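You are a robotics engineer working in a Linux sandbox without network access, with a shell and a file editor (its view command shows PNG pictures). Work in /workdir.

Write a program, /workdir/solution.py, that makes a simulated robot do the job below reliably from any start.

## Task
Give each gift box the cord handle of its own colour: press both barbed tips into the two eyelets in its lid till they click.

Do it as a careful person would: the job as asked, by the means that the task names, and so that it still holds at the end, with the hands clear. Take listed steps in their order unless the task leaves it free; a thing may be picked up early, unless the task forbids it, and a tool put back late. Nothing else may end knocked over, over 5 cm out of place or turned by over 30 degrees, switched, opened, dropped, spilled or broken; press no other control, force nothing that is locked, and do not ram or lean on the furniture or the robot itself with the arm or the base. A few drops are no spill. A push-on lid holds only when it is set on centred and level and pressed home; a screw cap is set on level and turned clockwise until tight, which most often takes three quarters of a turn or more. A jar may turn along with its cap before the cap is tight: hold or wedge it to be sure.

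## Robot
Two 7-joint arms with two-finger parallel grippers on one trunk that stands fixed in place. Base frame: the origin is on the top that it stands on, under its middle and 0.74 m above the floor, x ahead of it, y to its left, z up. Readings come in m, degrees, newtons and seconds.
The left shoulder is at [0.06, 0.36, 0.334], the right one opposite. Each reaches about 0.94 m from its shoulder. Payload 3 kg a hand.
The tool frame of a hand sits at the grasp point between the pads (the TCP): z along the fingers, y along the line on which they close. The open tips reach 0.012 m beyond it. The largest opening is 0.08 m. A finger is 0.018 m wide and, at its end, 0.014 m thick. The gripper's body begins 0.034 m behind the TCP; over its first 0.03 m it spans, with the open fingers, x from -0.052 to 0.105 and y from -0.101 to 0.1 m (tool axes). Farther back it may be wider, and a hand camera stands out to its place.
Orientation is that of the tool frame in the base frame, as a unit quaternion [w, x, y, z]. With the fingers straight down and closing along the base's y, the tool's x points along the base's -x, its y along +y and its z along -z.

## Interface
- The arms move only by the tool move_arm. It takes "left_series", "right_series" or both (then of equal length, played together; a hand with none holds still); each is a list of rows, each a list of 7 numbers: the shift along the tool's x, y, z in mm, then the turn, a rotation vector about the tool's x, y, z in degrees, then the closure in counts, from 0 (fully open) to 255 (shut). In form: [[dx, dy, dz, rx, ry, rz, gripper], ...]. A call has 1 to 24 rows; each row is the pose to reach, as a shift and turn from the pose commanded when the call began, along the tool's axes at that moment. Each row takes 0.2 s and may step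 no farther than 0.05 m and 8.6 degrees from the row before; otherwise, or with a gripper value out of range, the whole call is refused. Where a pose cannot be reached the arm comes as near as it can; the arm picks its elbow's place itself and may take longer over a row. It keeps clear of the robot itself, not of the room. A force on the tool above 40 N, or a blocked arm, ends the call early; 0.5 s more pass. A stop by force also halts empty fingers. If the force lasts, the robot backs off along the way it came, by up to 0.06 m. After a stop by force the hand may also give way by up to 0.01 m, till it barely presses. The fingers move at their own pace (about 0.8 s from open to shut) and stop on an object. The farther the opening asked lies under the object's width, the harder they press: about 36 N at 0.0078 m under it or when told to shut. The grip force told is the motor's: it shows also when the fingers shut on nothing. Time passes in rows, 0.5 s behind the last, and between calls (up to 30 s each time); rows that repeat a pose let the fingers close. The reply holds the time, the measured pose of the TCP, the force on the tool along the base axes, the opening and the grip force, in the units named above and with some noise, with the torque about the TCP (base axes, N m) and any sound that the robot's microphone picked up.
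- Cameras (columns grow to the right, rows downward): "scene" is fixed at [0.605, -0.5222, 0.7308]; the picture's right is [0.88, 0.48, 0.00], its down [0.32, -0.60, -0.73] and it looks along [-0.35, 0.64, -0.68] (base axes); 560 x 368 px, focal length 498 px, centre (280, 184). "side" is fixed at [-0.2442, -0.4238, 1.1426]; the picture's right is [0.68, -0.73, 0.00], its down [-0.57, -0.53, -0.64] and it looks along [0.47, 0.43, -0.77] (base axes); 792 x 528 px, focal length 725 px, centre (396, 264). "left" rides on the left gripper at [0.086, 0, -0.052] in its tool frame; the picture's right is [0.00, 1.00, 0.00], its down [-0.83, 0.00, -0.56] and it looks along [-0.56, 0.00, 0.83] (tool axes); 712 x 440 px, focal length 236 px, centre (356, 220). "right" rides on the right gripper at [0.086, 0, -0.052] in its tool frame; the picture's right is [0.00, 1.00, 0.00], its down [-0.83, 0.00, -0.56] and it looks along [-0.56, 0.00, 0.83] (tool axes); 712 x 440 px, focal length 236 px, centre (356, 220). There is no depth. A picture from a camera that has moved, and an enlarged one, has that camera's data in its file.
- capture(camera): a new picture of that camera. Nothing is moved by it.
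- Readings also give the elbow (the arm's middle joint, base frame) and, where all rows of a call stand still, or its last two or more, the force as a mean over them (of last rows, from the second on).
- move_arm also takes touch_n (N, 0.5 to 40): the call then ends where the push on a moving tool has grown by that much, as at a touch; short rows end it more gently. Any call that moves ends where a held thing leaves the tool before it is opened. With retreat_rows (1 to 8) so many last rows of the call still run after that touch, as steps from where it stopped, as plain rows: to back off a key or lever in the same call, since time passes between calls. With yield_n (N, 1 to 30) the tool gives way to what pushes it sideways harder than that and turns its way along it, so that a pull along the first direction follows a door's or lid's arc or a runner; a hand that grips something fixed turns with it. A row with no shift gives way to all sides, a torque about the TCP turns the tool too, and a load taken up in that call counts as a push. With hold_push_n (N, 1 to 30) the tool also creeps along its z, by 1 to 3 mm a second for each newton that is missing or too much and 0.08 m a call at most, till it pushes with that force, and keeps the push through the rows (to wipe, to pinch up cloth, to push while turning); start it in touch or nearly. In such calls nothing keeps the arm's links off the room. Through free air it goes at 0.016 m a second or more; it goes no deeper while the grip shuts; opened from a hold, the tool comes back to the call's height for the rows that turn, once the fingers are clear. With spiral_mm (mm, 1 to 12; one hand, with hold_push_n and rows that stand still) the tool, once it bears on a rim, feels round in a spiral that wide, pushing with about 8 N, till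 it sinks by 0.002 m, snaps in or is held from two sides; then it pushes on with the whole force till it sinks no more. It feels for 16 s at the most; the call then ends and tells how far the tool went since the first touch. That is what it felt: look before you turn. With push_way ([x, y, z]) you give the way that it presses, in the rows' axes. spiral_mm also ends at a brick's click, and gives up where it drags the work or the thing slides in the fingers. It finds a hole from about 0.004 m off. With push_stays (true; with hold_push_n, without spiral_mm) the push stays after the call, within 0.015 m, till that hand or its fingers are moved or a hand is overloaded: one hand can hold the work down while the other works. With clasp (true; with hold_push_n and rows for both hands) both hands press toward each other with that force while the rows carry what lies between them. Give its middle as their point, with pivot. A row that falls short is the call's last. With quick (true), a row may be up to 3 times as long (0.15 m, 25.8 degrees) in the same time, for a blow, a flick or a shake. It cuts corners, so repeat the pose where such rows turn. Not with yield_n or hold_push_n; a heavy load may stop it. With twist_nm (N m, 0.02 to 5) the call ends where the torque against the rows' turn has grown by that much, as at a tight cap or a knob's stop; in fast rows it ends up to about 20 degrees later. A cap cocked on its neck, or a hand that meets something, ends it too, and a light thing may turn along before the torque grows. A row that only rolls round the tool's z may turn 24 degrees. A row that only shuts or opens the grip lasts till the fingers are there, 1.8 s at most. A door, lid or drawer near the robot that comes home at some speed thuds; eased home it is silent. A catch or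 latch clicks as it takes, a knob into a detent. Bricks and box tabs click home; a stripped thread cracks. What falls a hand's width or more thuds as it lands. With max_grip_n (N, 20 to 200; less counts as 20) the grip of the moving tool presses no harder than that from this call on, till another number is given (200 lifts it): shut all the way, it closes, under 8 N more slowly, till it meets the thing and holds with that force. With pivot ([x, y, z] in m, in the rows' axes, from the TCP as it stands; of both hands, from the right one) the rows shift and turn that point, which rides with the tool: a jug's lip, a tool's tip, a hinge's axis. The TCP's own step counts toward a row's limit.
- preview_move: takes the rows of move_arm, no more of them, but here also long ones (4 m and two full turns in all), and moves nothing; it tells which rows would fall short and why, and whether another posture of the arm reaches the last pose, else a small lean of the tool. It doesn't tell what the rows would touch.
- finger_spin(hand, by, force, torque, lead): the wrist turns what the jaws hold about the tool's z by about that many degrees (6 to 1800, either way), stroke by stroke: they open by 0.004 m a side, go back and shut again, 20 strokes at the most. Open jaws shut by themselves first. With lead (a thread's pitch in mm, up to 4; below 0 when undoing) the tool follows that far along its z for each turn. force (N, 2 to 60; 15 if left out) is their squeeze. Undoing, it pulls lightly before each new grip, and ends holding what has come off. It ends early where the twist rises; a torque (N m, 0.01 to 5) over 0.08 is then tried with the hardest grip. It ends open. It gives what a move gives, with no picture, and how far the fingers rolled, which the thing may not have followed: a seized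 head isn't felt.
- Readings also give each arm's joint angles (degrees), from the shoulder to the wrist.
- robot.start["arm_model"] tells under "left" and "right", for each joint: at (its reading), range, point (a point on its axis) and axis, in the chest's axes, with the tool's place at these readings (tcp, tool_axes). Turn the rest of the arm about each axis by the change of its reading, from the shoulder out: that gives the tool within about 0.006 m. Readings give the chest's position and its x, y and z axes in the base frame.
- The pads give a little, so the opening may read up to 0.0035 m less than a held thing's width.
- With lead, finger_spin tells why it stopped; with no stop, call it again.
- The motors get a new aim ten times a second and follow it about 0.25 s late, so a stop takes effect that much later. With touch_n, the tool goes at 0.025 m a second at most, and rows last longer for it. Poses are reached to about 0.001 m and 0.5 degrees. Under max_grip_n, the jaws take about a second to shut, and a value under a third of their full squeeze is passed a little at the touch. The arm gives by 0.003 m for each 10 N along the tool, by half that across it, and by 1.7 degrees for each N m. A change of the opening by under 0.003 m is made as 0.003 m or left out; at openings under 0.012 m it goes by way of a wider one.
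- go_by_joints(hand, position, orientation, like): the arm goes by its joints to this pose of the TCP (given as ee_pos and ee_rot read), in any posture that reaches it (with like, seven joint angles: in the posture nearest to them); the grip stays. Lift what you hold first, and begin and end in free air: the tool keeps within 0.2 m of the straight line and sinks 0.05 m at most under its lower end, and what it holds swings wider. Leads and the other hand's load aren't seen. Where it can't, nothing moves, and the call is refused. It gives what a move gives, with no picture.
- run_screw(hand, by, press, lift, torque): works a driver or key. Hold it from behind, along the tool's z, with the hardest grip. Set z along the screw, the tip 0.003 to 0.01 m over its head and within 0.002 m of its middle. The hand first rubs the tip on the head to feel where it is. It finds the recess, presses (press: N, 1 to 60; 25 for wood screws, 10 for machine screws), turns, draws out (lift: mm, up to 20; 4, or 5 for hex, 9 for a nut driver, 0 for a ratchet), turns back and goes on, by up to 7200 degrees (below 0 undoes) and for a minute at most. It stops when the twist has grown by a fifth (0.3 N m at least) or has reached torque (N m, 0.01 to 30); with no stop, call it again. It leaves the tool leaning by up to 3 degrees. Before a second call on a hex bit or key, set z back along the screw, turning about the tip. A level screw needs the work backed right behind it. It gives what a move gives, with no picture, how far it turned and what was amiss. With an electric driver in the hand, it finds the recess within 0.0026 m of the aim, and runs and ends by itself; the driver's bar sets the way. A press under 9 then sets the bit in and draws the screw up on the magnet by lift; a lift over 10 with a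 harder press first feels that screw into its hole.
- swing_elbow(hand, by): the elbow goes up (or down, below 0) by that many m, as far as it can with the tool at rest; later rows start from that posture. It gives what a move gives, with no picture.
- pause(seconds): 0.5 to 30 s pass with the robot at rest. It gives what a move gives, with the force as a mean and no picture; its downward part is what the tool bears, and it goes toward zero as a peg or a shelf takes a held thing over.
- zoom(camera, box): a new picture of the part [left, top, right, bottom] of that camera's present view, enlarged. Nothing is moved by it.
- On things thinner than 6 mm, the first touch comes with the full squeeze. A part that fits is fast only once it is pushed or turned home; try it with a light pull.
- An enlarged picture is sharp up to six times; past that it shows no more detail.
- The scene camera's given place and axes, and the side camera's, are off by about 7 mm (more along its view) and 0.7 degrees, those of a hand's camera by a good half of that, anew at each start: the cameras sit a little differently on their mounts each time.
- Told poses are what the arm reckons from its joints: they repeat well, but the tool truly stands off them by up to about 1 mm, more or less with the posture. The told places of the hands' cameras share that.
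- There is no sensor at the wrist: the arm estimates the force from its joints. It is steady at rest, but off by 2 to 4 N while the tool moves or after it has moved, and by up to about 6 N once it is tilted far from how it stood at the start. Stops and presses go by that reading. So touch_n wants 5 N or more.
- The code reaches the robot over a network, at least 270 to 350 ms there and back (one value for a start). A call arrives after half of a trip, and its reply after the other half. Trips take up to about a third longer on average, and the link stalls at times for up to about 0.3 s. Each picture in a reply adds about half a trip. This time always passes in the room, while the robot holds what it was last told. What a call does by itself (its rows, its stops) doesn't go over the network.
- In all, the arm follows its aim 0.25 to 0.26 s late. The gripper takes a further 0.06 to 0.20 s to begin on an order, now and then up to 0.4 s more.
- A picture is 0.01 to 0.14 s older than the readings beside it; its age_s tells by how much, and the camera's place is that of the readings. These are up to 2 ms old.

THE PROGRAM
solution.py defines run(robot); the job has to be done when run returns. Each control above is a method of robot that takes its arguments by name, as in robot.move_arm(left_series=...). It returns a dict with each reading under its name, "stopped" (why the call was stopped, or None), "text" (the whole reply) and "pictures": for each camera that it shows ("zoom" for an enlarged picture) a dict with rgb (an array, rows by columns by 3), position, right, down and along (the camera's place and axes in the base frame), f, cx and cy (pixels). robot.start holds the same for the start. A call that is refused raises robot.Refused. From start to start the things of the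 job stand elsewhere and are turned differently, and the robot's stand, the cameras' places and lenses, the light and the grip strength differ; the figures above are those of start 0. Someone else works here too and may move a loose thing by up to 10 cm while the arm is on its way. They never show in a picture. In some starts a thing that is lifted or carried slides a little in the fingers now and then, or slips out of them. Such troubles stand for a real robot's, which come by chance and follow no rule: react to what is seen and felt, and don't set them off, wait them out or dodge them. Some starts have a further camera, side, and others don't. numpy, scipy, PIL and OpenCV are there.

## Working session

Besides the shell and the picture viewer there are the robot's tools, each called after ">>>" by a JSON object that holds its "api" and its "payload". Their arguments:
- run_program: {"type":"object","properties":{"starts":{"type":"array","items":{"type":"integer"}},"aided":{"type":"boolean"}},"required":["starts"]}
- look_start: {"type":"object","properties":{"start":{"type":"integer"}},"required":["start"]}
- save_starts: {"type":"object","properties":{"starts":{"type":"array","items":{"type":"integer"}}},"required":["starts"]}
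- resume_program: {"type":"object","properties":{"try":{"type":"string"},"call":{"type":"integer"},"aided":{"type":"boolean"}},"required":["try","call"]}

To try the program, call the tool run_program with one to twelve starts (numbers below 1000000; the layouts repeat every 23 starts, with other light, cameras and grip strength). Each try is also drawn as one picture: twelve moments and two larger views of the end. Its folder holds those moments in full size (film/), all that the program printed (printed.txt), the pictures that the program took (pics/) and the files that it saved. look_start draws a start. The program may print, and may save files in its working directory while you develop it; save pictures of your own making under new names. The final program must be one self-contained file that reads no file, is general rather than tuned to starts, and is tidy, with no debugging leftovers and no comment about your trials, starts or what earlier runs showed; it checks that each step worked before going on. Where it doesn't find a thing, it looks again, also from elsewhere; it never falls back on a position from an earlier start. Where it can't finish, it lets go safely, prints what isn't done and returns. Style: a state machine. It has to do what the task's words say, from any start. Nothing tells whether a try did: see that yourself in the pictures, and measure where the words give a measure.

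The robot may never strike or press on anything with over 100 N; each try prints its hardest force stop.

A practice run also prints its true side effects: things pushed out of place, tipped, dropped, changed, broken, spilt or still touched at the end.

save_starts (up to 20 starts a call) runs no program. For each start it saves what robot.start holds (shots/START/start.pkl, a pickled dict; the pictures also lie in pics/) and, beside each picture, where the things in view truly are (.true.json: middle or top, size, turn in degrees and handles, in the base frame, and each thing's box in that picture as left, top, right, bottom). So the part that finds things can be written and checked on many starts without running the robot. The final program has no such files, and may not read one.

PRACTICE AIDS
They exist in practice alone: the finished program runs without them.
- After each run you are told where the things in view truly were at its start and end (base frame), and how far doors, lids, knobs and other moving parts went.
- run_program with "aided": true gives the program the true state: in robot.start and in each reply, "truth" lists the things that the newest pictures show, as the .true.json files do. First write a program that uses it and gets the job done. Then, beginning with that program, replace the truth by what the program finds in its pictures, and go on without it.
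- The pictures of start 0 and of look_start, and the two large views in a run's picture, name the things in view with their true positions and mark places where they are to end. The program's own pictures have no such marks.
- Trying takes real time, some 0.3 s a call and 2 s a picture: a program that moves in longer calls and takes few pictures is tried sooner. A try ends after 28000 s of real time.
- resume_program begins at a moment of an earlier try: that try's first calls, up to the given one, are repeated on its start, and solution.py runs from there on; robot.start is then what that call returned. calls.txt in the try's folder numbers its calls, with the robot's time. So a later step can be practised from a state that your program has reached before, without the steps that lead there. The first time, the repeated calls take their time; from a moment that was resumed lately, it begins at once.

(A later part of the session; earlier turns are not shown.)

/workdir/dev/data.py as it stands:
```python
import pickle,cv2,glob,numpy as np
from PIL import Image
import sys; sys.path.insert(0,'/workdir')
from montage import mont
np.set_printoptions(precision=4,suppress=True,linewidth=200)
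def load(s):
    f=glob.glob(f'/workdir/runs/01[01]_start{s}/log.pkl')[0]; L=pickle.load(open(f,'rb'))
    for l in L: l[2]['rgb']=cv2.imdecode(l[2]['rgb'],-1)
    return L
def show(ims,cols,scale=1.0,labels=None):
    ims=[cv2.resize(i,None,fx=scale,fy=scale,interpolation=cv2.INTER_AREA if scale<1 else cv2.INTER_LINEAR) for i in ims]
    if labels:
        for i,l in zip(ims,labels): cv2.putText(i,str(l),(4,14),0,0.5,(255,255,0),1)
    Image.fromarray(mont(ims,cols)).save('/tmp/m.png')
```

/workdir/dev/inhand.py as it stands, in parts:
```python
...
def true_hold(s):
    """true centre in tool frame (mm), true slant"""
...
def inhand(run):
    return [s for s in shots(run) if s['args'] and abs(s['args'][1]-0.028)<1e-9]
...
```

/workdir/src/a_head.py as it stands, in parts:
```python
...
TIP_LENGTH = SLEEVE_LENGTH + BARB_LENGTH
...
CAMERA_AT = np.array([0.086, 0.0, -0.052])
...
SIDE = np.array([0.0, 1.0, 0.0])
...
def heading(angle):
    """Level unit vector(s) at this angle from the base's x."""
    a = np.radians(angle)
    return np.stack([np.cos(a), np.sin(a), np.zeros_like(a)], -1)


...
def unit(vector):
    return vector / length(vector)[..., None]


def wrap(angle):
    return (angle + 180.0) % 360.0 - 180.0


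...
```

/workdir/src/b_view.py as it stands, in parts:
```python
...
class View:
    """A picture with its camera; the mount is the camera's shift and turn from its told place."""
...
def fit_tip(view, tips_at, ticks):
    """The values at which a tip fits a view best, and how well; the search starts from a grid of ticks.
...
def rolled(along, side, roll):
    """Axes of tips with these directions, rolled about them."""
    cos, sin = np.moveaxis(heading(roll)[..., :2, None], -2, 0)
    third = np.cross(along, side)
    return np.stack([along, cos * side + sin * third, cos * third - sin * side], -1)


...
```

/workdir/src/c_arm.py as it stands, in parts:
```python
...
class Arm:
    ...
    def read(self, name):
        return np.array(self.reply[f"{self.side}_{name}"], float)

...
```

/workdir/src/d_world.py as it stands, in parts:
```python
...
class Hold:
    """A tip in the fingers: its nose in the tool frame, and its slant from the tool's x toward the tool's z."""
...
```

```bash
cd /workdir && cat src/d_world.py
```

```text
# ---------------------------------------------------------------- the table and what is on it

@dataclass(eq=False)
class Box:
    hue: float
    middle: np.ndarray
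    angle: float
    seated: list = field(default_factory=lambda: [False, False])
    mishaps: int = 0

    @property
    def empty(self):
        return [which for which in (0, 1) if not self.seated[which]]

    @property
    def anchor(self):
        """Where the cord leaves the tip that is in, or None."""
        return self.eyelet(self.seated.index(True)) + SLEEVE_LENGTH * UP if any(self.seated) else None

    def eyelet(self, which):
        return self.middle + (which - 0.5) * EYELET_GAP * heading(self.angle)

    def corners(self):
        axes = np.array([heading(self.angle), heading(self.angle + 90.0), UP])
        return self.middle * [1, 1, 0.5] + (np.array(list(product((-1, 1), repeat=3))) * BOX_HALF) @ axes


@dataclass(eq=False)
class Tip:
    """A tip that lies flat: the middle of its sleeve's front face and its barb's heading.

    It is covered when another handle lies across its cord.
    """
    box: Box
    front: np.ndarray
    angle: float
    score: float = 0.0
    covered: bool = False

    @property
    def middle(self):
        return self.front - SLEEVE_LENGTH / 2 * heading(self.angle)

    def is_apart_from(self, other):
        return np.linalg.norm(self.middle - other.middle) > 0.011


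@dataclass(eq=False)
class Hold:
    """A tip in the fingers: its nose in the tool frame, and its slant from the tool's x toward the tool's z."""
    nose: np.ndarray
    slant: float
    is_seen: bool = True

    @classmethod
    def of(cls, tip, place, turn):
        axis = heading(tip.angle) @ turn
        nose = (tip.front + BARB_LENGTH * heading(tip.angle) - place) @ turn
        return cls(nose * [1, 0, 1], bearing(axis[::2]))

    @property
    def axis(self):
        return heading(self.slant)[[0, 2, 1]]

    @property
    def middle(self):
        return self.nose - TIP_LENGTH / 2 * self.axis

    @property
    def is_fit_to_press(self):
        """Whether the tip slants so that the hand can set it upright, and stands out far enough."""
        return 27.0 < self.slant < 62.0 and self.nose @ self.axis > 0.026

    def is_like(self, other):
        return length(self.nose - other.nose) < 0.0013 and abs(self.slant - other.slant) < 3.0

    def upright(self, place, angle):
        """The hand's pose that has the nose at a place, pointing down."""
        return pose_with(self.nose, place, angle, 90.0 - self.slant)


class World:
    """What the arms have to keep clear of."""

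    def __init__(self):
        self.boxes = []
        self.tips = []
        self.cords = {}
        self.chart_foot = 0.52

    def distance(self, points, arm=None):
        """From points to the nearest thing on the table or round it; for an arm, the other arm is one of them."""
        x, y, z = np.moveaxis(points, -1, 0)
        behind = x - self.chart_foot
        gaps = [np.maximum(0.486 * z - 0.874 * behind, z - 0.235), 0.19 - behind, 0.56 - np.abs(y),
                rod_distance(points, (0, 0, 0), (0, 0, 0.04), 0.06),
                block_distance(points, (-0.015, 0, 0.1), 0.0, (0.1, 0.035, 0.02)),
                rod_distance(points, (0, 0, 0.1), (-0.17, 0, 0.8), 0.03)]
        if arm is not None:
            gaps += [rod_distance(points, *ends, 0.125) for ends in zip(arm.neighbour, arm.neighbour[1:])]
        for box in self.boxes:
            gaps.append(block_distance(points, box.middle * [1, 1, 0.5], box.angle, BOX_HALF))
            gaps += [rod_distance(points, box.eyelet(which), box.eyelet(which) + 0.02 * UP, 0.007)
                     for which in (0, 1) if box.seated[which]]
        return np.min(gaps, 0)

    def hand_cost(self, arm, place, turn):
        """How tight it is for the hand at each tool pose; infinite where it would touch."""
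        body = place[:, None] + HAND_BODY[:, :3] @ turn.transpose(0, 2, 1)
        fingers = place[:, None] + HAND_FINGERS[:, :3] @ turn.transpose(0, 2, 1)
        room = (np.minimum(self.distance(body, arm), body[..., 2] + 0.004) - HAND_BODY[:, 3]).min(1)
        return 2 * squeeze(room, 0.005, 0.025) + squeeze(self.distance(fingers).min(1), 0.001, 0.004)

    def cord_gap(self, start, end, boxes):
        """How far from a line on the table the handles of these boxes keep, but for a few specks."""
        places = np.vstack([np.ones((6, 3))] + [self.cords[box] for box in boxes if box in self.cords])
        return np.partition(rod_distance(places * LEVEL, start * LEVEL, end * LEVEL, 0.0), 5)[5]

    def tangle(self, start, end, box):
        """How likely this box's handle is to catch another when laid along a line: from 0 to 1."""
        gap = self.cord_gap(start, end, [other for other in self.boxes if other is not box])
        return float(np.clip((0.06 - gap) / 0.05, 0.0, 1.0) ** 2)

    def table_room(self, arms, start, end):
        """How far a line on the table keeps from the boxes, the chart and the robot."""
        places = np.linspace(start, end, 6) * LEVEL + 0.03 * UP
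        return min(self.distance(places, arm).min() for arm in arms)

    def arm_cost(self, arm, joints):
        links = arm.chain.link_spheres(joints)
        return squeeze(np.minimum(self.distance(links, arm), links[..., 2]).min(1) - 0.065, 0.005, 0.05)


def squeeze(room, least, ample):
    """A cost that is nothing with ample room, 1 with the least, and infinite below that."""
    return np.where(room < least, np.inf, np.clip((ample - room) / (ample - least), 0.0, 1.0) ** 2)


# ---------------------------------------------------------------- planning

@dataclass(eq=False)
class Plan:
    """Poses for a hand to follow, with the arm's posture at each."""
    cost: float
    arm: Arm
    poses: np.ndarray
    joints: np.ndarray
    about: object = None

    def is_like(self, other):
        off = np.abs(self.poses[-1] - other.poses[-1])
        return self.arm is other.arm and off[:3].max() < 0.03 and np.abs(wrap(off[3:])).max() < 12.0


def easiest(plans):
    return sorted((plan for plan in plans if np.isfinite(plan.cost)), key=lambda plan: plan.cost)


def least_cost(plans):
    return min((plan.cost for plan in plans), default=np.inf)


def rate(world, arm, options, key=0):
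    """Plans for those options (path, cost of its own, what it is about) that the arm can follow, easiest first.

    The postures are chosen at the pose numbered key.
    """
    if not options:
        return []
    paths = np.array([option[0] for option in options], float)
    order = sorted(range(paths.shape[1]), key=lambda k: abs(k - key))
    place, turn = frames(paths)
    tight = np.zeros(len(paths))
    for k in order:
        free = np.isfinite(tight)
        tight[free] = np.maximum(tight[free], world.hand_cost(arm, place[free, k], turn[free, k]))
    index = np.flatnonzero(np.isfinite(tight))
    if not len(index):
        return []
    first, count = arm.chain.seeds(place[index, key], turn[index, key])
    index = np.repeat(index, count)
    joints, strain = np.zeros((len(index), len(order), 7)), np.zeros(len(index))
    for k in order:
        guess = first if k == key else joints[:, k + np.sign(key - k)]
        joints[:, k], margin = arm.chain.solve(place[index, k], turn[index, k], guess, fresh=k == key)
        strain = np.maximum(strain, squeeze(margin, 3.0, 22.0) + world.arm_cost(arm, joints[:, k]))
        keep = np.isfinite(strain)
        index, joints, strain = index[keep], joints[keep], strain[keep]
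        if not len(index):
            return []
    total = tight[index] + strain + (joints[:, key, 2] / 150.0) ** 2
    best = {(index[i], *np.round(joints[i, key, 4:] / 90.0)): i for i in np.argsort(-total)}
    return easiest(Plan(total[i] + options[n][1], arm, paths[n], joints[i], options[n][2])
                   for (n, *_), i in best.items())


def routes(world, arm, start, goal, load=None):
    """(cost, postures to go through) for the ways from one posture to another, easiest first.

    The load is the box whose handle is in the hand. It is carried low over the open table;
    where its cord is fast in the box, the hand stays near there and turns little.
    """
    anchor = load and load.anchor
    ends, turns = arm.chain.forward(np.array([start, goal]))[:2]
    cramped = np.isinf(world.hand_cost(arm, ends[:1], turns[:1]) + world.arm_cost(arm, start[None]))[0]
    ways = [[goal]]
    if anchor is None:
        ways += [[(start + goal) / 2 + [swing, -lift, 0, -lift / 2, 0, 0, 0], goal]
                 for lift, swing in product((15, 30), (0, -25, 25))] + [[PARK_JOINTS, goal]]
    for count in (1, 2, 3):
        share = np.arange(1, count + 1)[:, None] / (count + 1)
        places = ends[0] + (ends[1] - ends[0]) * share + 0.02 * UP
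        joints, margin = arm.chain.solve(places, turns[0], start + (goal - start) * share, lever=0.0)
        if margin.min() > 2.0:
            ways.append([*joints, goal])

    def cost(way):
        stops = [start, *way]
        joints = np.vstack([np.linspace(a, b, 24 // len(way) + 2)[1:] for a, b in zip(stops, stops[1:])])
        place, turn = arm.chain.forward(joints)[:2]
        tight = world.hand_cost(arm, place, turn) + world.arm_cost(arm, joints)
        escape = np.argmax(np.isfinite(tight)) if cramped else 0
        dip = max(ends[:, 2].min() - 0.02 - place[:, 2].min(), 0.0)
        total = tight[escape:].max() + 0.5 * escape + 30 * dip + 0.1 * len(way)
        if load is not None:
            total += 8 * np.maximum(place.max(0) - [load.middle[0], np.inf, CARRY_Z + 0.04], 0.0).sum()
        if anchor is not None:
            swing = length(spin_of(turn[:-1].transpose(0, 2, 1) @ turn[1:])).sum()
            total += squeeze(CORD_LENGTH - np.linalg.norm(place - anchor, axis=1).max(), 0.025, 0.05)
            total += (np.degrees(swing) / 180.0) ** 4
        return float(total)

    return sorted((way for way in zip(map(cost, ways), ways) if np.isfinite(way[0])), key=lambda way: way[0])


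def effort(start, goal):
    return float((((goal - start) / 250.0) ** 2).sum())


def reached_from(world, start, plans, load=None, count=6):
    """The easiest of the plans when the way to them from a posture is counted in."""
    plans = easiest(replace(plan, cost=plan.cost + effort(start, plan.joints[0])) for plan in plans)[:count]
    for plan in plans:
        ways = routes(world, plan.arm, start, plan.joints[0], load)
        plan.cost += ways[0][0] if ways else np.inf
    return easiest(plans)


def grasp_pose(tip, angle, tilt):
    """The pose that has the sleeve between the pads and the fingers' lowest edge just off the table."""
    slope = np.radians(abs(tilt))
    place = tip.front - GRIP_BACK * heading(tip.angle)
    return np.r_[place[:2], 0.001 + 0.012 * np.cos(slope) + 0.009 * np.sin(slope), angle, tilt]


def way_down(grasp, box):
    """Straight down to a grasp, from as high as the tip can be lifted again."""
    return [at_height(grasp, 0.14 if any(box.seated) else CARRY_Z), raised(grasp, 0.11), raised(grasp, 0.035), grasp]


def way_in(hold, eyelet, angle):
    """From over the eyelet to the seat, and away along the fingers."""
    seat = hold.upright(eyelet - BARB_LENGTH * UP, angle)
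    return [hold.upright(eyelet + HOVER * UP, angle), seat, backed_off(seat)]


def crowding(world, tip):
    """The cost of cords where the fingers close on a tip; another handle's may be lifted along."""
    place, side = tip.front - GRIP_BACK * heading(tip.angle), heading(tip.angle + 90.0)
    own = min(world.cord_gap(place + 0.02 * way, place + 0.026 * way, [tip.box]) for way in (side, -side))
    other = world.cord_gap(place - 0.024 * side, place + 0.024 * side, set(world.boxes) - {tip.box})
    return 1.5 * (own < 0.008) + 7.0 * (other < 0.014) + 4.0 * tip.covered


def usual_hold(slant):
    """How a tip sits in fingers that took it leaning toward its barb."""
    tip = Tip(None, SLEEVE_RADIUS * UP, 0.0)
    return Hold.of(tip, *frames(grasp_pose(tip, 180.0, -slant)))


def slant_cost(slant):
    return ((slant - SLANTS[0]) / 15.0) ** 2


def plan_takes(world, arm, tips, slant):
    """Plans for taking any of these tips with the fingers leaning toward the barb."""
    def has_room(tip):
        """At the steepest slant the hand's heel is too low to pass over another tip."""
        heel = tip.front - HEEL_BACK * heading(tip.angle)
        return slant < max(SLANTS) or all(np.linalg.norm(other.middle - heel) > 0.04
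                                          for other in world.tips if other.box is not tip.box)

    return rate(world, arm, [(way_down(grasp_pose(tip, tip.angle + 180.0, -slant), tip.box), slant_cost(slant), tip)
                             for tip in filter(has_room, tips)], key=3)


def plan_any_take(world, arm, tips, turns=(180.0, 0.0)):
    """Plans for taking a tip in whatever way there is room for; with the camera over its barb it can be regripped."""
    options = [(way_down(grasp_pose(tip, tip.angle + turn, tilt), tip.box), (tilt / 60.0) ** 2 + DETOUR_COST * (not turn), tip)
               for tip, turn, tilt in product(tips, turns, (-42, -28, -14, 0, 14, 24))]
    return rate(world, arm, options, key=3)


def plan_last_eyelet(world, arm, hold, box):
    """Plans for pressing a held tip into the eyelet that is left."""
    which, = box.empty
    eyelet = box.eyelet(which)
    to_first = bearing(box.middle - eyelet)
    options = [([hold.upright(eyelet + 0.08 * UP, angle)] + way_in(hold, eyelet, angle),
                float(abs(wrap(angle + 180.0 - to_first)) < 25.0), which) for angle in PRESS_HEADINGS]
    return rate(world, arm, options, key=2)


def plan_first_eyelet(world, arm, hold, box, ways_out):
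    """Plans for letting the hanging tip down on the table and going on from there to an eyelet in view."""
    seats = rate(world, arm, [(way_in(hold, box.eyelet(which), angle), 0.0, (which, angle))
                              for which, angle in product((0, 1), PRESS_HEADINGS)], key=1)
    seats, plans = sorted({seat.about for seat in seats}), []
    for swings in ((0.0,), (-35.0, 35.0), (-75.0, 75.0)):
        options = []
        for (which, out, cost), (there, angle), swing in product(ways_out, seats, swings):
            if which == there and abs(wrap(out - angle)) >= 75.0:
                last = way_in(hold, box.eyelet(which), angle)
                path = [np.r_[last[0][:2] + far * heading(out)[:2], z, angle + share * swing, last[0][4] - upright]
                        for far, z, upright, share in LAY_OUT_PATH]
                options.append((path + last, cost + abs(swing) / 100.0, which))
        plans += rate(world, arm, options, key=len(LAY_OUT_PATH) + 1)
        if least_cost(plans) < 4.0:
            break
    return easiest(plans)


def second_tip_costs(world, arms, tips):
    """For places where the second tip of a box might lie: how hard it would be to take it at all, and to press it in."""
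    any_way, direct = dict.fromkeys(tips, 10.0), dict.fromkeys(tips, 10.0)
    for arm in arms:
        for take in plan_any_take(world, arm, tips, turns=(180.0,)):
            any_way[take.about] = min(any_way[take.about], take.cost)
        for slant in SLANTS:
            presses = plan_last_eyelet(world, arm, usual_hold(slant), tips[0].box)
            for take, press in product(plan_takes(world, arm, tips, slant), presses):
                twist = (wrap(press.poses[0, 3] - take.poses[0, 3]) / 130.0) ** 4
                cost = take.cost + press.cost + effort(take.joints[0], press.joints[0]) + twist
                direct[take.about] = min(direct[take.about], cost)
    return np.array(list(any_way.values())), np.array(list(direct.values()))


def lay_outs(world, arms, box):
    """For a box without tips: (eyelet, heading from it, cost) for each good way to lay out the second tip."""
    found = []
    for which in (0, 1):
        tips = [Tip(box, (box.eyelet(which) + LAY_OUT * heading(out)) * LEVEL + SLEEVE_RADIUS * UP, out)
                for out in range(60, 301, 10)]
        box.seated[which] = True
        any_way, direct = second_tip_costs(world, arms, tips)
        box.seated[which] = False
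        costs = gaussian_filter1d(0.8 * any_way + 0.2 * direct, 1.0, mode="constant", cval=10.0) + 0.5 * direct.min()
        for tip, cost in zip(tips, costs):
            line = tip.front - 0.06 * heading(tip.angle), tip.front + 0.02 * heading(tip.angle)
            if world.table_room(arms, *line) > 0.025:
                found.append((which, tip.angle, cost + 6.0 * world.tangle(*line, box)))
    return sorted(found, key=lambda way: way[2])[:10]


def plan_presses(world, arms, box):
    """For each arm and slant: the plans for pressing the box's next tip in."""
    if any(box.seated):
        return {(arm, slant): plan_last_eyelet(world, arm, usual_hold(slant), box) for arm, slant in product(arms, SLANTS)}
    ways_out = lay_outs(world, arms, box)
    return {(arm, slant): plan_first_eyelet(world, arm, usual_hold(slant), box, ways_out)
            for arm, slant in product(arms, SLANTS)}


def onward_cost(world, joints, presses, box):
    """How hard it is to get from a posture to the best of these presses; only a tethered tip may have no way there."""
    return least_cost(reached_from(world, joints, presses, box) if any(box.seated) else presses)


def plan_handle(world, arms, box, tips):
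    """Plans for taking one of these tips, with what follows counted in: pressing it in, or else a regrip first."""
    plans, presses = [], plan_presses(world, arms, box)
    for arm in arms:
        for slant in SLANTS:
            plans += [replace(take, cost=take.cost + onward_cost(world, take.joints[0], presses[arm, slant], box))
                      for take in plan_takes(world, arm, tips, slant)[:3]]
        rest = min(20.0, *(least_cost(presses[arm, slant]) for slant in SLANTS)) + any(box.seated)
        plans += [replace(take, cost=take.cost + DETOUR_COST + rest) for take in plan_any_take(world, arm, tips)]
    return easiest(plans)


def free_spots(world, arms, box):
    """(cost, tip, where its cord comes from) for places where a box's tip can be laid."""
    def lying(place, angle):
        return Tip(box, place * LEVEL + SLEEVE_RADIUS * UP, angle)

    if any(box.seated):
        spots = [((turn / 90.0) ** 2, lying(box.anchor + (LAY_OUT - abs(turn) / 4000) * heading(out), out + turn),
                  box.anchor + 0.08 * heading(out))
                 for out, turn in product(range(70, 291, 10), (0, 15, -15, 30, -30, 60, -60, 100, -100, 140, -140))]
    else:
        tips = [lying(np.array([x, y, 0.0]), angle) for x, y, angle in
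                product((0.16, 0.22, 0.28, 0.34), np.arange(-0.4, 0.41, 0.08), range(0, 360, 30))]
        spots = [(0.3 * bool(bend), tip, tip.front - TRAIL * heading(tip.angle + bend))
                 for tip, bend in product(tips, (0, -50, 50))]
    return [(cost + 6.0 * world.tangle(source, tip.front, box), tip, source) for cost, tip, source in spots
            if world.table_room(arms, source, tip.front) > 0.025]


def plan_lay_down(world, arms, arm, hold, box, regrip):
    """Plans for laying the held tip flat with its cord drawn out behind it.

    Those that are about a tip end with a new grip on it, the others with the hand drawn back.
    """
    backward = hold.axis[0] < 0
    tilt = np.clip(-wrap(hold.slant - 180.0 * backward), -50.0, 24.0)
    stops = ((0.0, 0.12),) if any(box.seated) else ((1.0, 0.32), (1.0, 0.245), (0.45, 0.115))
    spots, plans = free_spots(world, arms, box), []
    presses = plan_presses(world, arms, box) if regrip and not backward else {}
    for slant in [slant for slant in SLANTS if presses.get((arm, slant))] + [None] if spots else []:
        takes = [grasp_pose(tip, tip.angle + 180.0, -(slant or SLANTS[0])) for _, tip, _ in spots]
        tight = np.minimum(world.hand_cost(arm, *frames(takes)), np.inf if slant else 3.0)
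        options = []
        for (cost, tip, source), take, more in zip(spots, takes, tight):
            nose = tip.front + BARB_LENGTH * heading(tip.angle)
            end = pose_with(hold.nose, nose, tip.angle + 180.0 * (not backward), tilt)
            end[2] = max(end[2], grasp_pose(tip, 0.0, tilt)[2]) + 0.001
            back = np.r_[(source - end[:3])[:2], 0.0, 0.0, 0.0]
            last = take if slant else backed_off(end)
            path = [at_height(end + share * back, z) for share, z in stops] + [raised(end, 0.025), end]
            options.append((path + [last, at_height(last, 0.14)], cost + more, tip if slant else None))
        options = sorted(options, key=lambda option: option[1])[:400]
        for plan in rate(world, arm, options, key=len(stops) + 2)[:8]:
            onward = onward_cost(world, plan.joints[-1], presses[arm, slant], box) if slant else 20.0
            plans.append(replace(plan, cost=plan.cost + onward + slant_cost(slant or SLANTS[0])))
    return easiest(plans)


def plan_put_back(world, arm, grasp, box):
    """Plans for putting the held tip back where it was taken."""
    return rate(world, arm, [(way_down(grasp, box) + [raised(grasp, 0.035), raised(grasp, 0.11)], 40.0, None)], key=3)
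```

```bash
cd /workdir && cat src/e_job.py
```

```text
# ---------------------------------------------------------------- the job

class Job:
    """The state machine: each state is a method that returns the next one, or None at the end."""

    def __init__(self, robot):
        self.arms = [Arm(robot, side) for side in ("right", "left")]
        self.world = World()
        self.plan = None
        self.tip = None
        self.hold = None
        self.taken_at = None
        self.tried = []
        self.refused = []
        self.misses = 0
        self.reseats = 0

    @property
    def box(self):
        return self.tip.box

    @property
    def open_boxes(self):
        return [box for box in self.world.boxes if box.empty and box.mishaps < PATIENCE]

    # Moves and looks that several states use.

    def rise(self, z):
        if self.arm.place[2] < z - 0.005:
            self.arm.follow([at_height(self.arm.pose, z)])

    def travel(self, joints, load=None):
        """Bring the working arm to a posture; tell whether it got there."""
        self.arm.parked = False
        for attempt in range(4):
            ways = routes(self.world, self.arm, self.arm.joints, joints, load)
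            if not ways and load is None:
                self.rise(min(self.arm.place[2] + 0.1, 0.45))
            elif ways and all(self.arm.swing_to(stop) for stop in ways[attempt % len(ways)][1]):
                return True
            elif not ways or self.arm.reply.get("stopped"):
                break
        return False

    def park(self):
        if not self.arm.parked:
            self.rise(0.2)
            self.arm.parked = self.travel(PARK_JOINTS)

    def work_with(self, arm):
        if arm is not self.arm:
            self.park()
            self.arm = arm

    def go_to_any(self, poses):
        """Bring the empty hand to the easiest of these poses; the earlier ones are preferred."""
        plans = rate(self.world, self.arm, [([pose], 0.3 * k, None) for k, pose in enumerate(poses)])
        plans = easiest(replace(plan, cost=plan.cost + effort(self.arm.joints, plan.joints[0])) for plan in plans)
        return any(self.travel(plan.joints[0]) for plan in plans[:2])

    def overview(self, x, y, z):
        """A view of the table from a camera place high over it, or None."""
        if self.go_to_any([pose_with(CAMERA_AT, np.array([x, y, z]), angle, -20.0) for angle in (0.0, 15.0, -15.0)]):
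            return self.arm.look(np.array([x - 0.02, y, 0.0]), 0.61 * z)
        return None

    def boxes_moved(self, view):
        """Put each box where the view shows it; tell whether one was far from where it was thought to be."""
        moved = False
        for box in self.world.boxes:
            seen = find_box(view, box.hue, self.world.chart_foot + 0.02)
            if seen is None:
                continue
            turn = wrap(2 * (seen.angle - box.angle)) / 2
            seen.angle, seen.seated = box.angle + turn, box.seated
            far = length(seen.middle - box.middle) > 0.014 or abs(turn) > 10.0
            if far and (settle_on_eyelets(view, seen, 0.014) or not box.empty):
                box.middle, box.angle, moved = seen.middle, seen.angle, True
        return moved

    def find_tip_again(self, radius):
        """Look closely where the chosen tip was; tell whether it is still about there."""
        old = self.tip
        traces = Traces(self.arm.look(old.middle, radius), self.box, self.world.boxes, old.middle, radius, radius / 110)
        tip = traces.tip_near(np.r_[old.front[:2], old.angle])
        if tip.score < 0.6 or tip.is_apart_from(old) or abs(wrap(tip.angle - old.angle)) > 20.0:
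            return False
        self.tip = tip
        return True

    def see_hold(self):
        """How the tip sits between the fingers, or None if it isn't seen there."""
        arm = self.arm
        return fit_hold(arm.look(arm.place + arm.turn @ self.hold.middle, 0.028), arm.place, arm.turn, self.hold)

    def still_held(self):
        """Check that the tip is in the fingers, and note how it sits there now."""
        if self.arm.holds:
            self.hold = self.see_hold() or replace(self.hold, is_seen=False)
        return self.arm.holds

    def over_eyelet(self, height):
        """The pose that has the nose so high over the place that is to be tried."""
        angle, off = self.plan.poses[-3, 3], SEARCH[self.misses]
        shift = off[0] * heading(angle) + off[1] * heading(angle + 90.0) + height * UP
        return self.hold.upright(self.box.eyelet(self.plan.about) + shift, angle)

    def is_free(self, pose):
        return np.isfinite(self.world.hand_cost(self.arm, *frames([pose]))[0])

    def untried(self, plans):
        return [plan for plan in plans if not any(plan.is_like(old) for old in self.refused)]

    def another_way(self):
        self.refused.append(self.plan)
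        return self.carry

    def mishap(self, state):
        self.box.mishaps += 1
        return state

    def set_down(self, regrip):
        """Lay the held tip on the table, or else as low as the hand can go; tell the plan that was followed."""
        world, arm, box = self.world, self.arm, self.box
        self.rise(0.13 if any(box.seated) else CARRY_Z)
        self.refused = []
        plans = plan_lay_down(world, self.arms, arm, self.hold, box, regrip)
        plans += plan_put_back(world, arm, self.taken_at, box)
        while arm.holds and len(self.refused) < 4:
            plan = next(iter(reached_from(world, arm.joints, self.untried(plans), box, 34)), None)
            if plan is None:
                break
            if self.travel(plan.joints[0], box) and arm.reaches(plan.poses[1:]):
                if arm.follow(plan.poses[1:-3], stride=0.025):
                    arm.follow(plan.poses[-3:-2], touch_n=10.0)
                    return plan
            self.refused.append(plan)
        lower = list(takewhile(self.is_free, (at_height(arm.pose, z) for z in np.arange(arm.place[2], 0.04, -0.01))))
        if arm.holds and lower:
            arm.follow(lower[-1:], touch_n=10.0)
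        return None

    # The states.

    def start(self):
        """Take both hands up and out of the way."""
        for arm in self.arms:
            arm.set_opening(OPENING)
            arm.follow([at_height(arm.pose, 0.45) - [0.06, 0, 0, 0, 0]])
        for self.arm in self.arms[::-1]:
            self.park()
        return self.find_boxes

    def find_boxes(self):
        """Find the boxes by their colours and their eyelets."""
        world = self.world
        for place in VIEWPOINTS:
            view = self.overview(*place)
            for hue in [] if view is None else vivid_hues(view):
                box = find_box(view, hue, 1.0) if all(abs(wrap(hue - box.hue)) > 25 for box in world.boxes) else None
                if box and settle_on_eyelets(view, box, 0.016):
                    world.boxes.append(box)
            if len(world.boxes) >= USUAL_BOXES:
                break
        if not world.boxes:
            return self.finish
        world.chart_foot = max(box.corners()[:, 0].max() for box in world.boxes)
        return self.calibrate

    def calibrate(self):
        """Find how each hand's camera sits on its mount, from views of the eyelets."""
        for arm in self.arms:
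            self.work_with(arm)
            for _ in range(3):
                view = self.overview(*VIEWPOINTS[0])
                if view is None:
                    continue
                self.boxes_moved(view)
                views, middle = [view], np.mean([box.middle for box in self.world.boxes], 0)
                for far, angle, tilt in CALIBRATION_VIEWS:
                    if self.go_to_any([looking_at(middle, far + more, angle + turn, tilt)
                                       for more, turn in product((0.0, 0.04), (0.0, 10.0, -10.0))]):
                        views.append(arm.look())
                mount = fit_mount(views, np.array([box.eyelet(which) for box in self.world.boxes for which in (0, 1)]))
                if mount is not None:
                    arm.mount = mount
                    break
        return self.survey

    def survey(self):
        """See where the boxes stand and the loose tips lie now."""
        world = self.world
        if not self.open_boxes:
            return self.finish
        world.tips = []
        for place in VIEWPOINTS:
            view = self.overview(*place)
            if view is None:
                continue
            self.boxes_moved(view)
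            for box in world.boxes:
                settle_on_eyelets(view, box, 0.012)
                traces = Traces(view, box, world.boxes, np.array([0.17, 0.0, 0.0]), 0.48, 0.0015)
                known = [tip for tip in world.tips if tip.box is box]
                tips = [tip for tip in traces.tips() if tip.front[0] < world.chart_foot + 0.02
                        and all(tip.is_apart_from(other) for other in known)]
                world.tips += tips[:len(box.empty) - len(known)]
                if not known:
                    world.cords[box] = traces.places
            if all(any(tip.box is box for tip in world.tips) for box in self.open_boxes):
                break
        return self.choose

    def choose(self):
        """Pick a tip, a hand and a way to take it; a handle that is half in is preferred."""
        world, plans = self.world, []
        for box in self.open_boxes:
            tips = [tip for tip in world.tips if tip.box is box]
            plans += plan_handle(world, self.arms, box, tips) if tips else []
        costs = {tip: crowding(world, tip) - 4.0 * any(tip.box.seated) for tip in world.tips}
        for plan in plans:
            plan.cost += costs[plan.about] + 0.2 * (plan.arm is not self.arm)
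            plan.cost += sum(0.5 + 3.0 * plan.is_like(old) for old in self.tried if not plan.about.is_apart_from(old.about))
        if plans:
            self.plan = easiest(plans)[0]
            self.tip = self.plan.about
            return self.approach
        for box in self.open_boxes:
            box.mishaps += PATIENCE // 2
        self.work_with(self.arms[self.arm is self.arms[0]])
        return self.survey

    def approach(self):
        """Come down over the tip, checking on the way that it and the boxes are where they were."""
        plan, arm, first = self.plan, self.plan.arm, self.tip
        self.work_with(arm)
        self.tried.append(plan)
        if not (self.travel(plan.joints[0]) and arm.reaches(plan.poses[1:]) and arm.follow(plan.poses[1:2])):
            return self.mishap(self.choose)
        if self.boxes_moved(arm.look()) or not self.find_tip_again(0.09):
            return self.mishap(self.survey)

        def grasp():
            return grasp_pose(self.tip, plan.poses[3, 3] + wrap(self.tip.angle - first.angle), plan.poses[3, 4])

        if not (self.is_free(grasp()) and arm.follow([raised(grasp(), 0.035)]) and self.find_tip_again(0.05)):
            return self.mishap(self.let_go)
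        arm.follow([raised(grasp(), 0.02), grasp()], touch_n=12.0)
        return self.grasp if length(arm.place - grasp()[:3]) < 0.005 else self.mishap(self.let_go)

    def grasp(self):
        """Shut the fingers on the sleeve and lift it."""
        arm = self.arm
        arm.grip(0.0)
        if not arm.holds:
            return self.mishap(self.let_go)
        self.hold, self.taken_at, self.refused = Hold.of(self.tip, arm.place, arm.turn), arm.pose, []
        self.rise(0.05)
        return self.carry if self.still_held() else self.mishap(self.let_go)

    def carry(self):
        """Take the tip toward an eyelet, if it sits well in the fingers and there is a way."""
        world, arm, box = self.world, self.arm, self.box
        if arm.holds:
            self.rise(0.13 if any(box.seated) else CARRY_Z)
        if not self.still_held():
            return self.mishap(self.let_go)
        if box.mishaps >= PATIENCE or len(self.refused) > 3 or not (self.hold.is_seen or box.mishaps > 5):
            return self.put_away
        if not self.hold.is_fit_to_press:
            return self.lay_down
        if any(box.seated):
            plans = plan_last_eyelet(world, arm, self.hold, box)
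        else:
            plans = plan_first_eyelet(world, arm, self.hold, box, lay_outs(world, self.arms, box))
        plans = reached_from(world, arm.joints, self.untried(plans), box, 10)
        if not plans:
            return self.lay_down
        self.plan, self.misses, self.reseats = plans[0], 0, 0
        if self.travel(self.plan.joints[0], box) and arm.reaches(self.plan.poses[1:]):
            return self.locate_eyelet
        return self.another_way()

    def locate_eyelet(self):
        """Measure the eyelet with this hand's own camera on the way down, and bring the barb over it."""
        arm, box, which = self.arm, self.box, self.plan.about
        if not self.still_held():
            return self.mishap(self.let_go)
        if self.boxes_moved(arm.look()) or not self.hold.is_fit_to_press:
            return self.mishap(self.carry)
        way = list(self.plan.poses[1:-3])
        while way and not arm.sees(box.eyelet(which)):
            if not arm.follow([way.pop(0)], stride=0.025):
                return self.another_way()
        view = arm.look(box.middle, 0.06)
        settle_on_eyelets(view, box, 0.012)
        eyelet = find_eyelet(view, box.eyelet(which), 0.006)
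        if eyelet is not None:
            box.middle = box.middle + eyelet - box.eyelet(which)
        return self.line_up if arm.follow([*way, self.over_eyelet(HOVER)], stride=0.025) else self.another_way()

    def line_up(self):
        """From close by, correct the eyelet's place across the line of sight."""
        arm, box, which = self.arm, self.box, self.plan.about
        if not self.still_held():
            return self.mishap(self.let_go)
        eyelet = find_eyelet(arm.look(box.eyelet(which), 0.02), box.eyelet(which), 0.008)
        if eyelet is not None:
            side = arm.turn[:, 1]
            box.middle = box.middle + side * LEVEL * (side @ (eyelet - box.eyelet(which)))
        return self.aim if self.hold.is_seen else self.another_way()

    def aim(self):
        """Set the barb upright just over the eyelet, anew for as long as it shifts in the fingers."""
        for _ in range(4):
            before = self.hold
            if not (before.is_fit_to_press and self.is_free(self.over_eyelet(-BARB_LENGTH))):
                return self.mishap(self.carry)
            if not self.arm.follow([self.over_eyelet(0.004)], stride=0.012):
                break
            if not self.still_held():
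                return self.mishap(self.let_go)
            if self.hold.is_like(before):
                return self.press
        return self.another_way()

    def press(self):
        """Push down in short steps till the barb clicks; the arm's give tells how hard it bears."""
        arm = self.arm
        top, asked = arm.place[2], 0.0
        nose = top + (arm.turn @ self.hold.nose)[2]
        for step in (0.006, 0.002, 0.002, *[0.003] * 5):
            free = arm.nudge(-step * UP)
            asked += step
            gone = top - arm.place[2]
            depth, give = LID_Z - (nose - gone), asked - gone
            clicked = "snap" in arm.reply["text"] and depth > BARB_LENGTH / 2
            if clicked or not free or give > (0.0075 if depth > 0.003 else 0.0032) or depth > 0.0115:
                break
        if clicked or (depth > 0.003 and give > 0.002 and self.reseats < 3 and arm.holds):
            arm.nudge(max(give - 0.001, 0.0) * UP)
            self.box.seated[self.plan.about] = clicked
            return self.let_go if clicked else self.reseat
        arm.nudge((asked + max(LID_Z + 0.004 - nose, 0.0)) * UP)
        self.misses += 1
        return self.aim if depth <= 0.003 and self.misses < len(SEARCH) else self.mishap(self.put_away)

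    def reseat(self):
        """With the barb part way in, let the tip stand free, and take hold of it as it stands."""
        arm, box = self.arm, self.box
        self.reseats += 1
        arm.grip(CAGE)
        standing = self.see_hold()
        if standing is not None:
            box.middle = box.middle + arm.turn[:, 1] * LEVEL * (standing.nose[1] - self.hold.nose[1])
        arm.follow([self.over_eyelet(-0.007)], stride=0.012)
        arm.grip(0.0)
        return self.press if arm.holds else self.mishap(self.let_go)

    def lay_down(self):
        """Lay the tip flat where the fingers can take a better hold of it."""
        self.plan = self.set_down(regrip=True)
        return self.mishap(self.regrip if self.plan and self.plan.about and self.arm.holds else self.let_go)

    def put_away(self):
        """Lay the tip flat in order to look at everything anew."""
        self.set_down(regrip=False)
        return self.mishap(self.let_go)

    def regrip(self):
        """With the tip lying between them, open the fingers a little and lean them toward its barb."""
        arm, take = self.arm, self.plan.poses[-2]
        self.tip = self.plan.about
        arm.grip(CAGE)
        arm.follow([raised(take, 0.002), take], touch_n=12.0)
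        return self.grasp if length(arm.place - take[:3]) < 0.005 else self.let_go

    def let_go(self):
        """Open the fingers and draw the hand back along them, then up."""
        arm = self.arm
        arm.grip(OPENING)
        if arm.place[2] < 0.12 and self.is_free(backed_off(arm.pose)):
            arm.follow([backed_off(arm.pose)], stride=0.015)
        self.rise(0.2)
        return self.survey

    def finish(self):
        """Take the hands out of the way and tell what isn't done."""
        for self.arm in (self.arm, *self.arms):
            self.park()
        if not self.world.boxes:
            print("Not done: no gift box was found.")
        for box in self.world.boxes:
            if box.empty:
                print(f"Not done: {len(box.empty)} of 2 tips aren't in the box at {box.middle[:2].round(2)}.")
        return None


def run(robot):
    state = Job(robot).start
    while state:
        state = state()
```

```bash
cd /workdir && cat build.sh dev/dbg.py dev/fh.py dev/inhand.py dev/ed.py dev/mk.py dev/rp.py lg.sh; ls; ls runs 2>/dev/null | tail -30
```

```text
#!/bin/bash
cd /workdir; cat src/a_head.py src/b_view.py src/c_arm.py src/d_world.py src/e_job.py > solution.py
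if [ "$1" != final ]; then cat dev/dbg.py >> solution.py; fi
python -m py_compile solution.py && rm -rf __pycache__ && wc -l solution.py


# ---- development wrapper
import pickle, time, traceback
np.set_printoptions(precision=4, suppress=True, linewidth=220)
class Spy:
    def __init__(s, robot, log):
        s.r, s.log, s.start, s.Refused, s.n, s.t, s.truth = robot, log, robot.start, robot.Refused, 0, 0.0, robot.start.get('truth')
        s.known = {}
    def __getattr__(s, name):
        def call(**k):
            s.n += 1
            try: r = getattr(s.r, name)(**k)
            except s.Refused as e:
                s.log(f'    #{s.n} {name} REFUSED {str(e)[:200]}'); raise
            s.t = r.get('time_s', s.t); s.truth = r.get('truth', s.truth)
            side = k.get('hand') or k.get('camera') or ('left' if 'left_series' in k else 'right')
            o = f'    #{s.n} {s.t:.1f} {name} {side[0]}'
            if name == 'preview_move': o += ' ' + r['text'][:200].replace('\n', ' ')
            elif name in ('move_arm', 'go_by_joints'):
                if name == 'move_arm': o += ' n%d %s' % (len(k[side + '_series']), np.round(k[side + '_series'][-1], 1))
                else: o += ' like %s' % np.round(k['like'])
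                o += ' -> %s F %s w %.4f q %s' % (np.array(r[side + '_ee_pos']), np.array(r[side + '_wrist_force']), r[side + '_gripper_width'], np.round(r[side + '_joint angles']))
                if r['stopped']: o += ' STOPPED ' + str(r['stopped'])
            o += ''.join(' <' + l + '>' for l in r.get('text', '').split('\n') if 'heard' in l)
            s.log(o)
            for t in r.get('truth') or []:
                if 'gift' in t['name']:
                    c = np.r_[t['centre'], t['yaw'] / 1000]; old = s.known.get(t['name'])
                    if old is not None and np.abs(c - old).max() > 0.0025: s.log(f'    TRUTH moved {t["name"]} {old} -> {c}')
                    if old is None or np.abs(c - old).max() > 0.0025: s.known[t['name']] = c
            return r
        return call
def run(robot):
    f = open('log.txt', 'w')
    def log(x): f.write(x + '\n'); f.flush()
    spy = Spy(robot, log); job = Job(spy); state = job.start; seq = []; shots = []; worlds = {}
    look = Arm.look
    def spy_look(arm, *a):
        v = look(arm, *a); p = dict(v.picture); p['rgb'] = cv2.imencode('.png', p['rgb'])[1]
        shots.append(dict(n=spy.n, state=state.__name__, side=arm.side, pic=p, mount=arm.mount, place=arm.place, turn=arm.turn, args=a, truth=spy.truth,
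                          hold=job.hold and (job.hold.nose, job.hold.slant), hue=job.tip and job.box.hue, width=float(arm.read('gripper_width')),
                          boxes=[(b.hue, b.middle, b.angle, list(b.seated)) for b in job.world.boxes], foot=job.world.chart_foot))
        return v
    Arm.look = spy_look
    fh = fit_hold
    def spy_fit(view, place, turn, hold, *a):
        h = fh(view, place, turn, hold, *a); log('    hold %s %.1f -> %s' % (hold.nose * 1000, hold.slant, h and '%s %.1f' % (h.nose * 1000, h.slant))); return h
    globals()['fit_hold'] = spy_fit
    try:
        while state:
            name = state.__name__; t0 = time.process_time(); log(f'{name} @{spy.t:.1f} #{spy.n}'); seq.append(name)
            W = job.world
            if name in ('choose', 'carry', 'lay_down', 'put_away'):
                ix = W.boxes.index
                worlds[spy.n, name] = dict(boxes=[(b.hue, b.middle, b.angle, list(b.seated), b.mishaps) for b in W.boxes], foot=W.chart_foot,
                    tips=[(ix(t.box), t.front, t.angle, t.score, t.covered) for t in W.tips], cords={ix(b): c for b, c in W.cords.items()},
                    hold=job.hold and (job.hold.nose, job.hold.slant), box=job.tip and ix(job.box), side=job.arm.side, joints=job.arm.joints)
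            nxt = state()
            if name in ('survey', 'find_boxes', 'locate_eyelet', 'line_up'): log('  boxes ' + '; '.join('%d %s %.1f %s m%d' % (b.hue, b.middle[:2], b.angle, np.array(b.seated, int), b.mishaps) for b in W.boxes))
            if name == 'survey': log('  tips ' + '; '.join('%d %s %.0f s%.2f c%d' % (t.box.hue, t.front[:2].round(3), t.angle, t.score, t.covered) for t in W.tips))
            if name == 'calibrate': log('  mounts ' + ' '.join(str(a.mount * 1000) for a in job.arms))
            if name in ('choose', 'carry', 'lay_down') and job.plan: log('  plan %s hue %d cost %.1f first %s last %s about %s' % (job.plan.arm.side, job.box.hue, job.plan.cost, job.plan.poses[0].round(3), job.plan.poses[-1].round(3), job.plan.about if isinstance(job.plan.about, int) else ''))
            log('  cpu %.1f' % (time.process_time() - t0)); state = nxt
            if spy.t > 1000: log('TIME OUT'); break
    except Exception:
        log(traceback.format_exc()); print(traceback.format_exc()[-600:])
    pickle.dump(shots, open('shots.pkl', 'wb'))
    pickle.dump((worlds, {k: v for k, v in robot.start.items() if k != 'truth'}), open('worlds.pkl', 'wb'))
    short = dict(survey='S', choose='c', approach='a', grasp='g', carry='C', locate_eyelet='l', line_up='u', aim='m', reseat='X', put_away='A', press='P', lay_down='L', regrip='R', let_go='o ', finish='F')
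    print('%.0f s' % spy.t, ''.join(short.get(x, '' if x in ('start', 'find_boxes', 'calibrate') else '[' + x + ']') for x in seq), [sum(b.seated) for b in job.world.boxes])
import sys,glob; sys.path.insert(0,'/workdir/dev')
from inhand import *
for f in('a_head','b_view','c_arm','d_world'): exec(open(f'/workdir/src/{f}.py').read())
def draw(s,hold):
    v=View(s['pic'],s['mount']); im=s['pic']['rgb'].copy()
    ax=s['turn']@rolled(hold.axis[None],SIDE,np.zeros(1))[0]; P=s['place']+s['turn']@hold.nose+TIP_EDGES[:,:3]@ax.T
    for p in v.pixels(P): cv2.circle(im,(int(round(p[0])),int(round(p[1]))),1,(255,255,0),-1)
    return im
if __name__=='__main__':
    ims=[];lab=[]
    ft=fit_tip
    def spy(*a):
        r=ft(*a); print('   ',np.round(r[0],1),round(float(r[1]),3)); return r
    fit_tip=spy
    for run,ns in (('020_start8',(167,172,178,181)),('020_start31',(245,253,257,260)),('020_start4',(281,283,288,295))):
        for s in inhand(run):
            if s['n'] in ns:
                print(run,s['n']); h=fit_hold(View(s['pic'],s['mount']),s['place'],s['turn'],Hold(*s['hold']))
                ims.append(draw(s,h) if h else s['pic']['rgb']); lab.append('%s %d'%(run[9:],s['n']))
    show(ims,4,0.45,lab)
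import sys,glob,os; sys.path.insert(0,'/workdir/dev')
from sh import *
def true_hold(s):
    """true centre in tool frame (mm), true slant"""
    best=None
    for t in s['truth'] or []:
        if t['name'].endswith('tip'):
            c=(np.array(t['centre'])-s['place'])@s['turn']
            if np.linalg.norm(c)<0.035 and (best is None or abs(c[1])<abs(best[0][1])): best=(c,t)
    if best is None: return None
    c,t=best
    nose,sl=s['hold']; ax=s['turn']@np.array([np.cos(np.radians(sl)),0,np.sin(np.radians(sl))])
    # slant from tilt: find slant near prior whose world tilt matches
    sls=sl+np.arange(-40,40,0.25); A=(s['turn']@np.array([np.cos(np.radians(sls)),0*sls,np.sin(np.radians(sls))]))
    tl=np.degrees(np.arccos(np.abs(A[2])))
    k=np.argmin(np.abs(tl-t['tilt'])+0.02*np.abs(sls-sl))
    return c*1000,sls[k],t
def inhand(run):
    return [s for s in shots(run) if s['args'] and abs(s['args'][1]-0.028)<1e-9]
if __name__=='__main__':
  for run in sys.argv[1:]:
    o=[]
    for s in inhand(run):
        th=true_hold(s)
        if th is None: o.append('%d:none'%s['n']); continue
        nose,sl=s['hold']; ax=np.array([np.cos(np.radians(sl)),0,np.sin(np.radians(sl))]); c=nose*1000-18*ax
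        d=th[0]-c; n=np.array([-ax[2],0,ax[0]])
        o.append('%s%d:%.0f,%.0f,%.0f'%(s['state'][0],s['n'],d@ax,d@n,th[1]-sl) if max(abs(d@ax),abs(d@n))>1.5 or abs(th[1]-sl)>2.5 else '.')
    print(run,' '.join(o))
A,B,C,D,J=['/workdir/src/'+x+'.py' for x in('a_head','b_view','c_arm','d_world','e_job')]
def sub(f,a,b,c=1):
    s=open(f).read(); assert s.count(a)>=1,(f,a); open(f,'w').write(s.replace(a,b,c))
def fn(f,start,end,new):
    """replace from the line that starts with start up to (not including) end"""
    s=open(f).read(); i=s.index(start); j=len(s) if end is None else s.index(end,i+1); open(f,'w').write(s[:i]+new+s[j:])
"""mk.py start test.py : solution.py = library + a resumed test"""
import sys,pickle
s=pickle.load(open(f'/workdir/shots/{sys.argv[1]}/start.pkl','rb'))
lib=''.join(open(f'/workdir/src/{f}.py').read() for f in('a_head','b_view','c_arm','d_world','e_job'))
pre='''
np.set_printoptions(precision=4, suppress=True, linewidth=220)
def resumed(robot):
    r=robot.pause(seconds=0.5); robot.start.update(r)
    robot.start['arm_model']=%r
    robot.start['pictures']={k:dict(f=f,rgb=np.zeros((440,712,3))) for k,f in %r.items()}
'''%(s['arm_model'],{k:s['pictures'][k]['f'] for k in('left','right')})
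open('/workdir/solution.py','w').write(lib+pre+open(sys.argv[2]).read())
import sys,time,pickle
for f in('a_head','b_view','c_arm','d_world'): exec(open(f'/workdir/src/{f}.py').read())
np.set_printoptions(precision=3,suppress=True,linewidth=200)
def make(w,start):
    W=World(); W.boxes=[Box(*b) for b in w['boxes']]; W.chart_foot=w['foot']
    W.tips=[Tip(W.boxes[t[0]],*t[1:]) for t in w['tips']]; W.cords={W.boxes[k]:c for k,c in w['cords'].items()}
    class R: pass
    R.start=start
    return W,[Arm(R,x) for x in('right','left')]
def replay(run,n,name='choose'):
    ws,start=pickle.load(open(f'/workdir/runs/{run}/worlds.pkl','rb'))
    return (*make(ws[n,name],start),ws[n,name])
#!/bin/bash
# lg.sh run from to : condensed log between call numbers
awk -v a=${2:-0} -v b=${3:-99999} '{ if (match($0,/#[0-9]+/)) n=substr($0,RSTART+1,RLENGTH-1)+0; if (n>=a && n<=b) print }' /workdir/runs/$1/log.txt | grep -vE "zoom|capture|cpu|is in reach" | sed 's/ n[0-9]* \[[^]]*\]//; s/like \[[^]]*\]//; s/  */ /g' | cut -c1-${4:-170}
build.sh
dev
lg.sh
montage.py
mp.py
pics
runs
shots
solution.py
src
start0
013_start7
013_start8
014_start0
014_start7
015_start0
015_start3
016_start0
016_start5
016_start7
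016_start8
017_start8
018_start0
018_start1
018_start31
018_start5
018_start54
018_start8
019_start0
020_start1
020_start10
020_start11
020_start2
020_start3
020_start31
020_start4
020_start5
020_start6
020_start7
020_start8
020_start9
```

```bash
cd /workdir && cp -r src /tmp/src_020 && cat dev/sh.py && cat > dev/fh2.py <<'E'
import sys,glob,pickle; sys.path.insert(0,'/workdir/dev')
from inhand import *
for f in('a_head','b_view','c_arm','d_world'): exec(open(f'/workdir/src/{f}.py').read())
out=[]
for run in sys.argv[2:]:
    for s in inhand(run):
        th=true_hold(s)
        if th is None: continue
        view,place,turn,hold=View(s['pic'],s['mount']),s['place'],s['turn'],Hold(*s['hold'])
        def go(hold,ticks):
            ray = unit(hold.middle - CAMERA_AT)
            shifts = np.array([np.cross(ray, SIDE), SIDE, ray]) / 1000
            def tips_at(values):
                along = heading(hold.slant + values[:, 3])[:, [0, 2, 1]]
                noses = hold.middle + values[:, :3] @ shifts + TIP_LENGTH / 2 * along
                return place + noses @ turn.T, turn @ rolled(along, SIDE, values[:, 4])
            v,sc=fit_tip(view,tips_at,ticks)
            return v,sc,Hold((tips_at(v[None])[0][0] - place) @ turn, wrap(hold.slant + v[3]))
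        full=[np.arange(-10, 10.1, 0.625), np.arange(-1.5, 1.6, 0.75), (-6, 0, 6),np.arange(-24, 25, 12), (0, 22.5)]
        tn=th[0]/1000+0.018*heading(th[1])[[0,2,1]]
        v,sc,h=go(hold,full)
        v2,sc2,h2=go(hold,[np.arange(-10, 10.1, 0.625), np.arange(-1.5, 1.6, 0.75), (0,1e-3),(0,1e-3), (0, 22.5)])
        wrong=Hold(hold.middle+0.018*heading(hold.slant+60)[[0,2,1]],hold.slant+60)
        v3,sc3,h3=go(wrong,full)
        out.append(dict(run=run,n=s['n'],state=s['state'],v=v,sc=sc,v2=v2,sc2=sc2,sc3=sc3,err=(h.nose-tn)*1000,err2=(h2.nose-tn)*1000,ds=h.slant-th[1],ds2=h2.slant-th[1],prior=(hold.nose-tn)*1000,slant=th[1]))
pickle.dump(out,open(sys.argv[1],'wb'))
E
export OMP_NUM_THREADS=1; (time python dev/fh2.py /tmp/fa.pkl 020_start1 020_start2 020_start3 020_start4 020_start5 020_start6) & python dev/fh2.py /tmp/fb.pkl 020_start7 020_start8 020_start9 020_start10 020_start11 020_start31; wait
```

```text
import sys,pickle,cv2,numpy as np,glob
sys.path.insert(0,'/workdir/dev')
from data import show
def shots(run):
    S=pickle.load(open(glob.glob(f'/workdir/runs/{run}')[0]+'/shots.pkl','rb'))
    for s in S: s['pic']['rgb']=cv2.imdecode(s['pic']['rgb'],-1)
    return S
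if __name__=='__main__':
    # sh.py run cols scale filter(expr on s)
    S=[s for s in shots(sys.argv[1]) if eval(sys.argv[4],dict(s,np=np,r=s['args'][1] if s['args'] else 0))]
    show([s['pic']['rgb'] for s in S],int(sys.argv[2]),float(sys.argv[3]),['%d %s'%(s['n'],s['state']) for s in S]); print(len(S))
real	5m37.799s
user	5m27.240s
sys	0m8.328s
```

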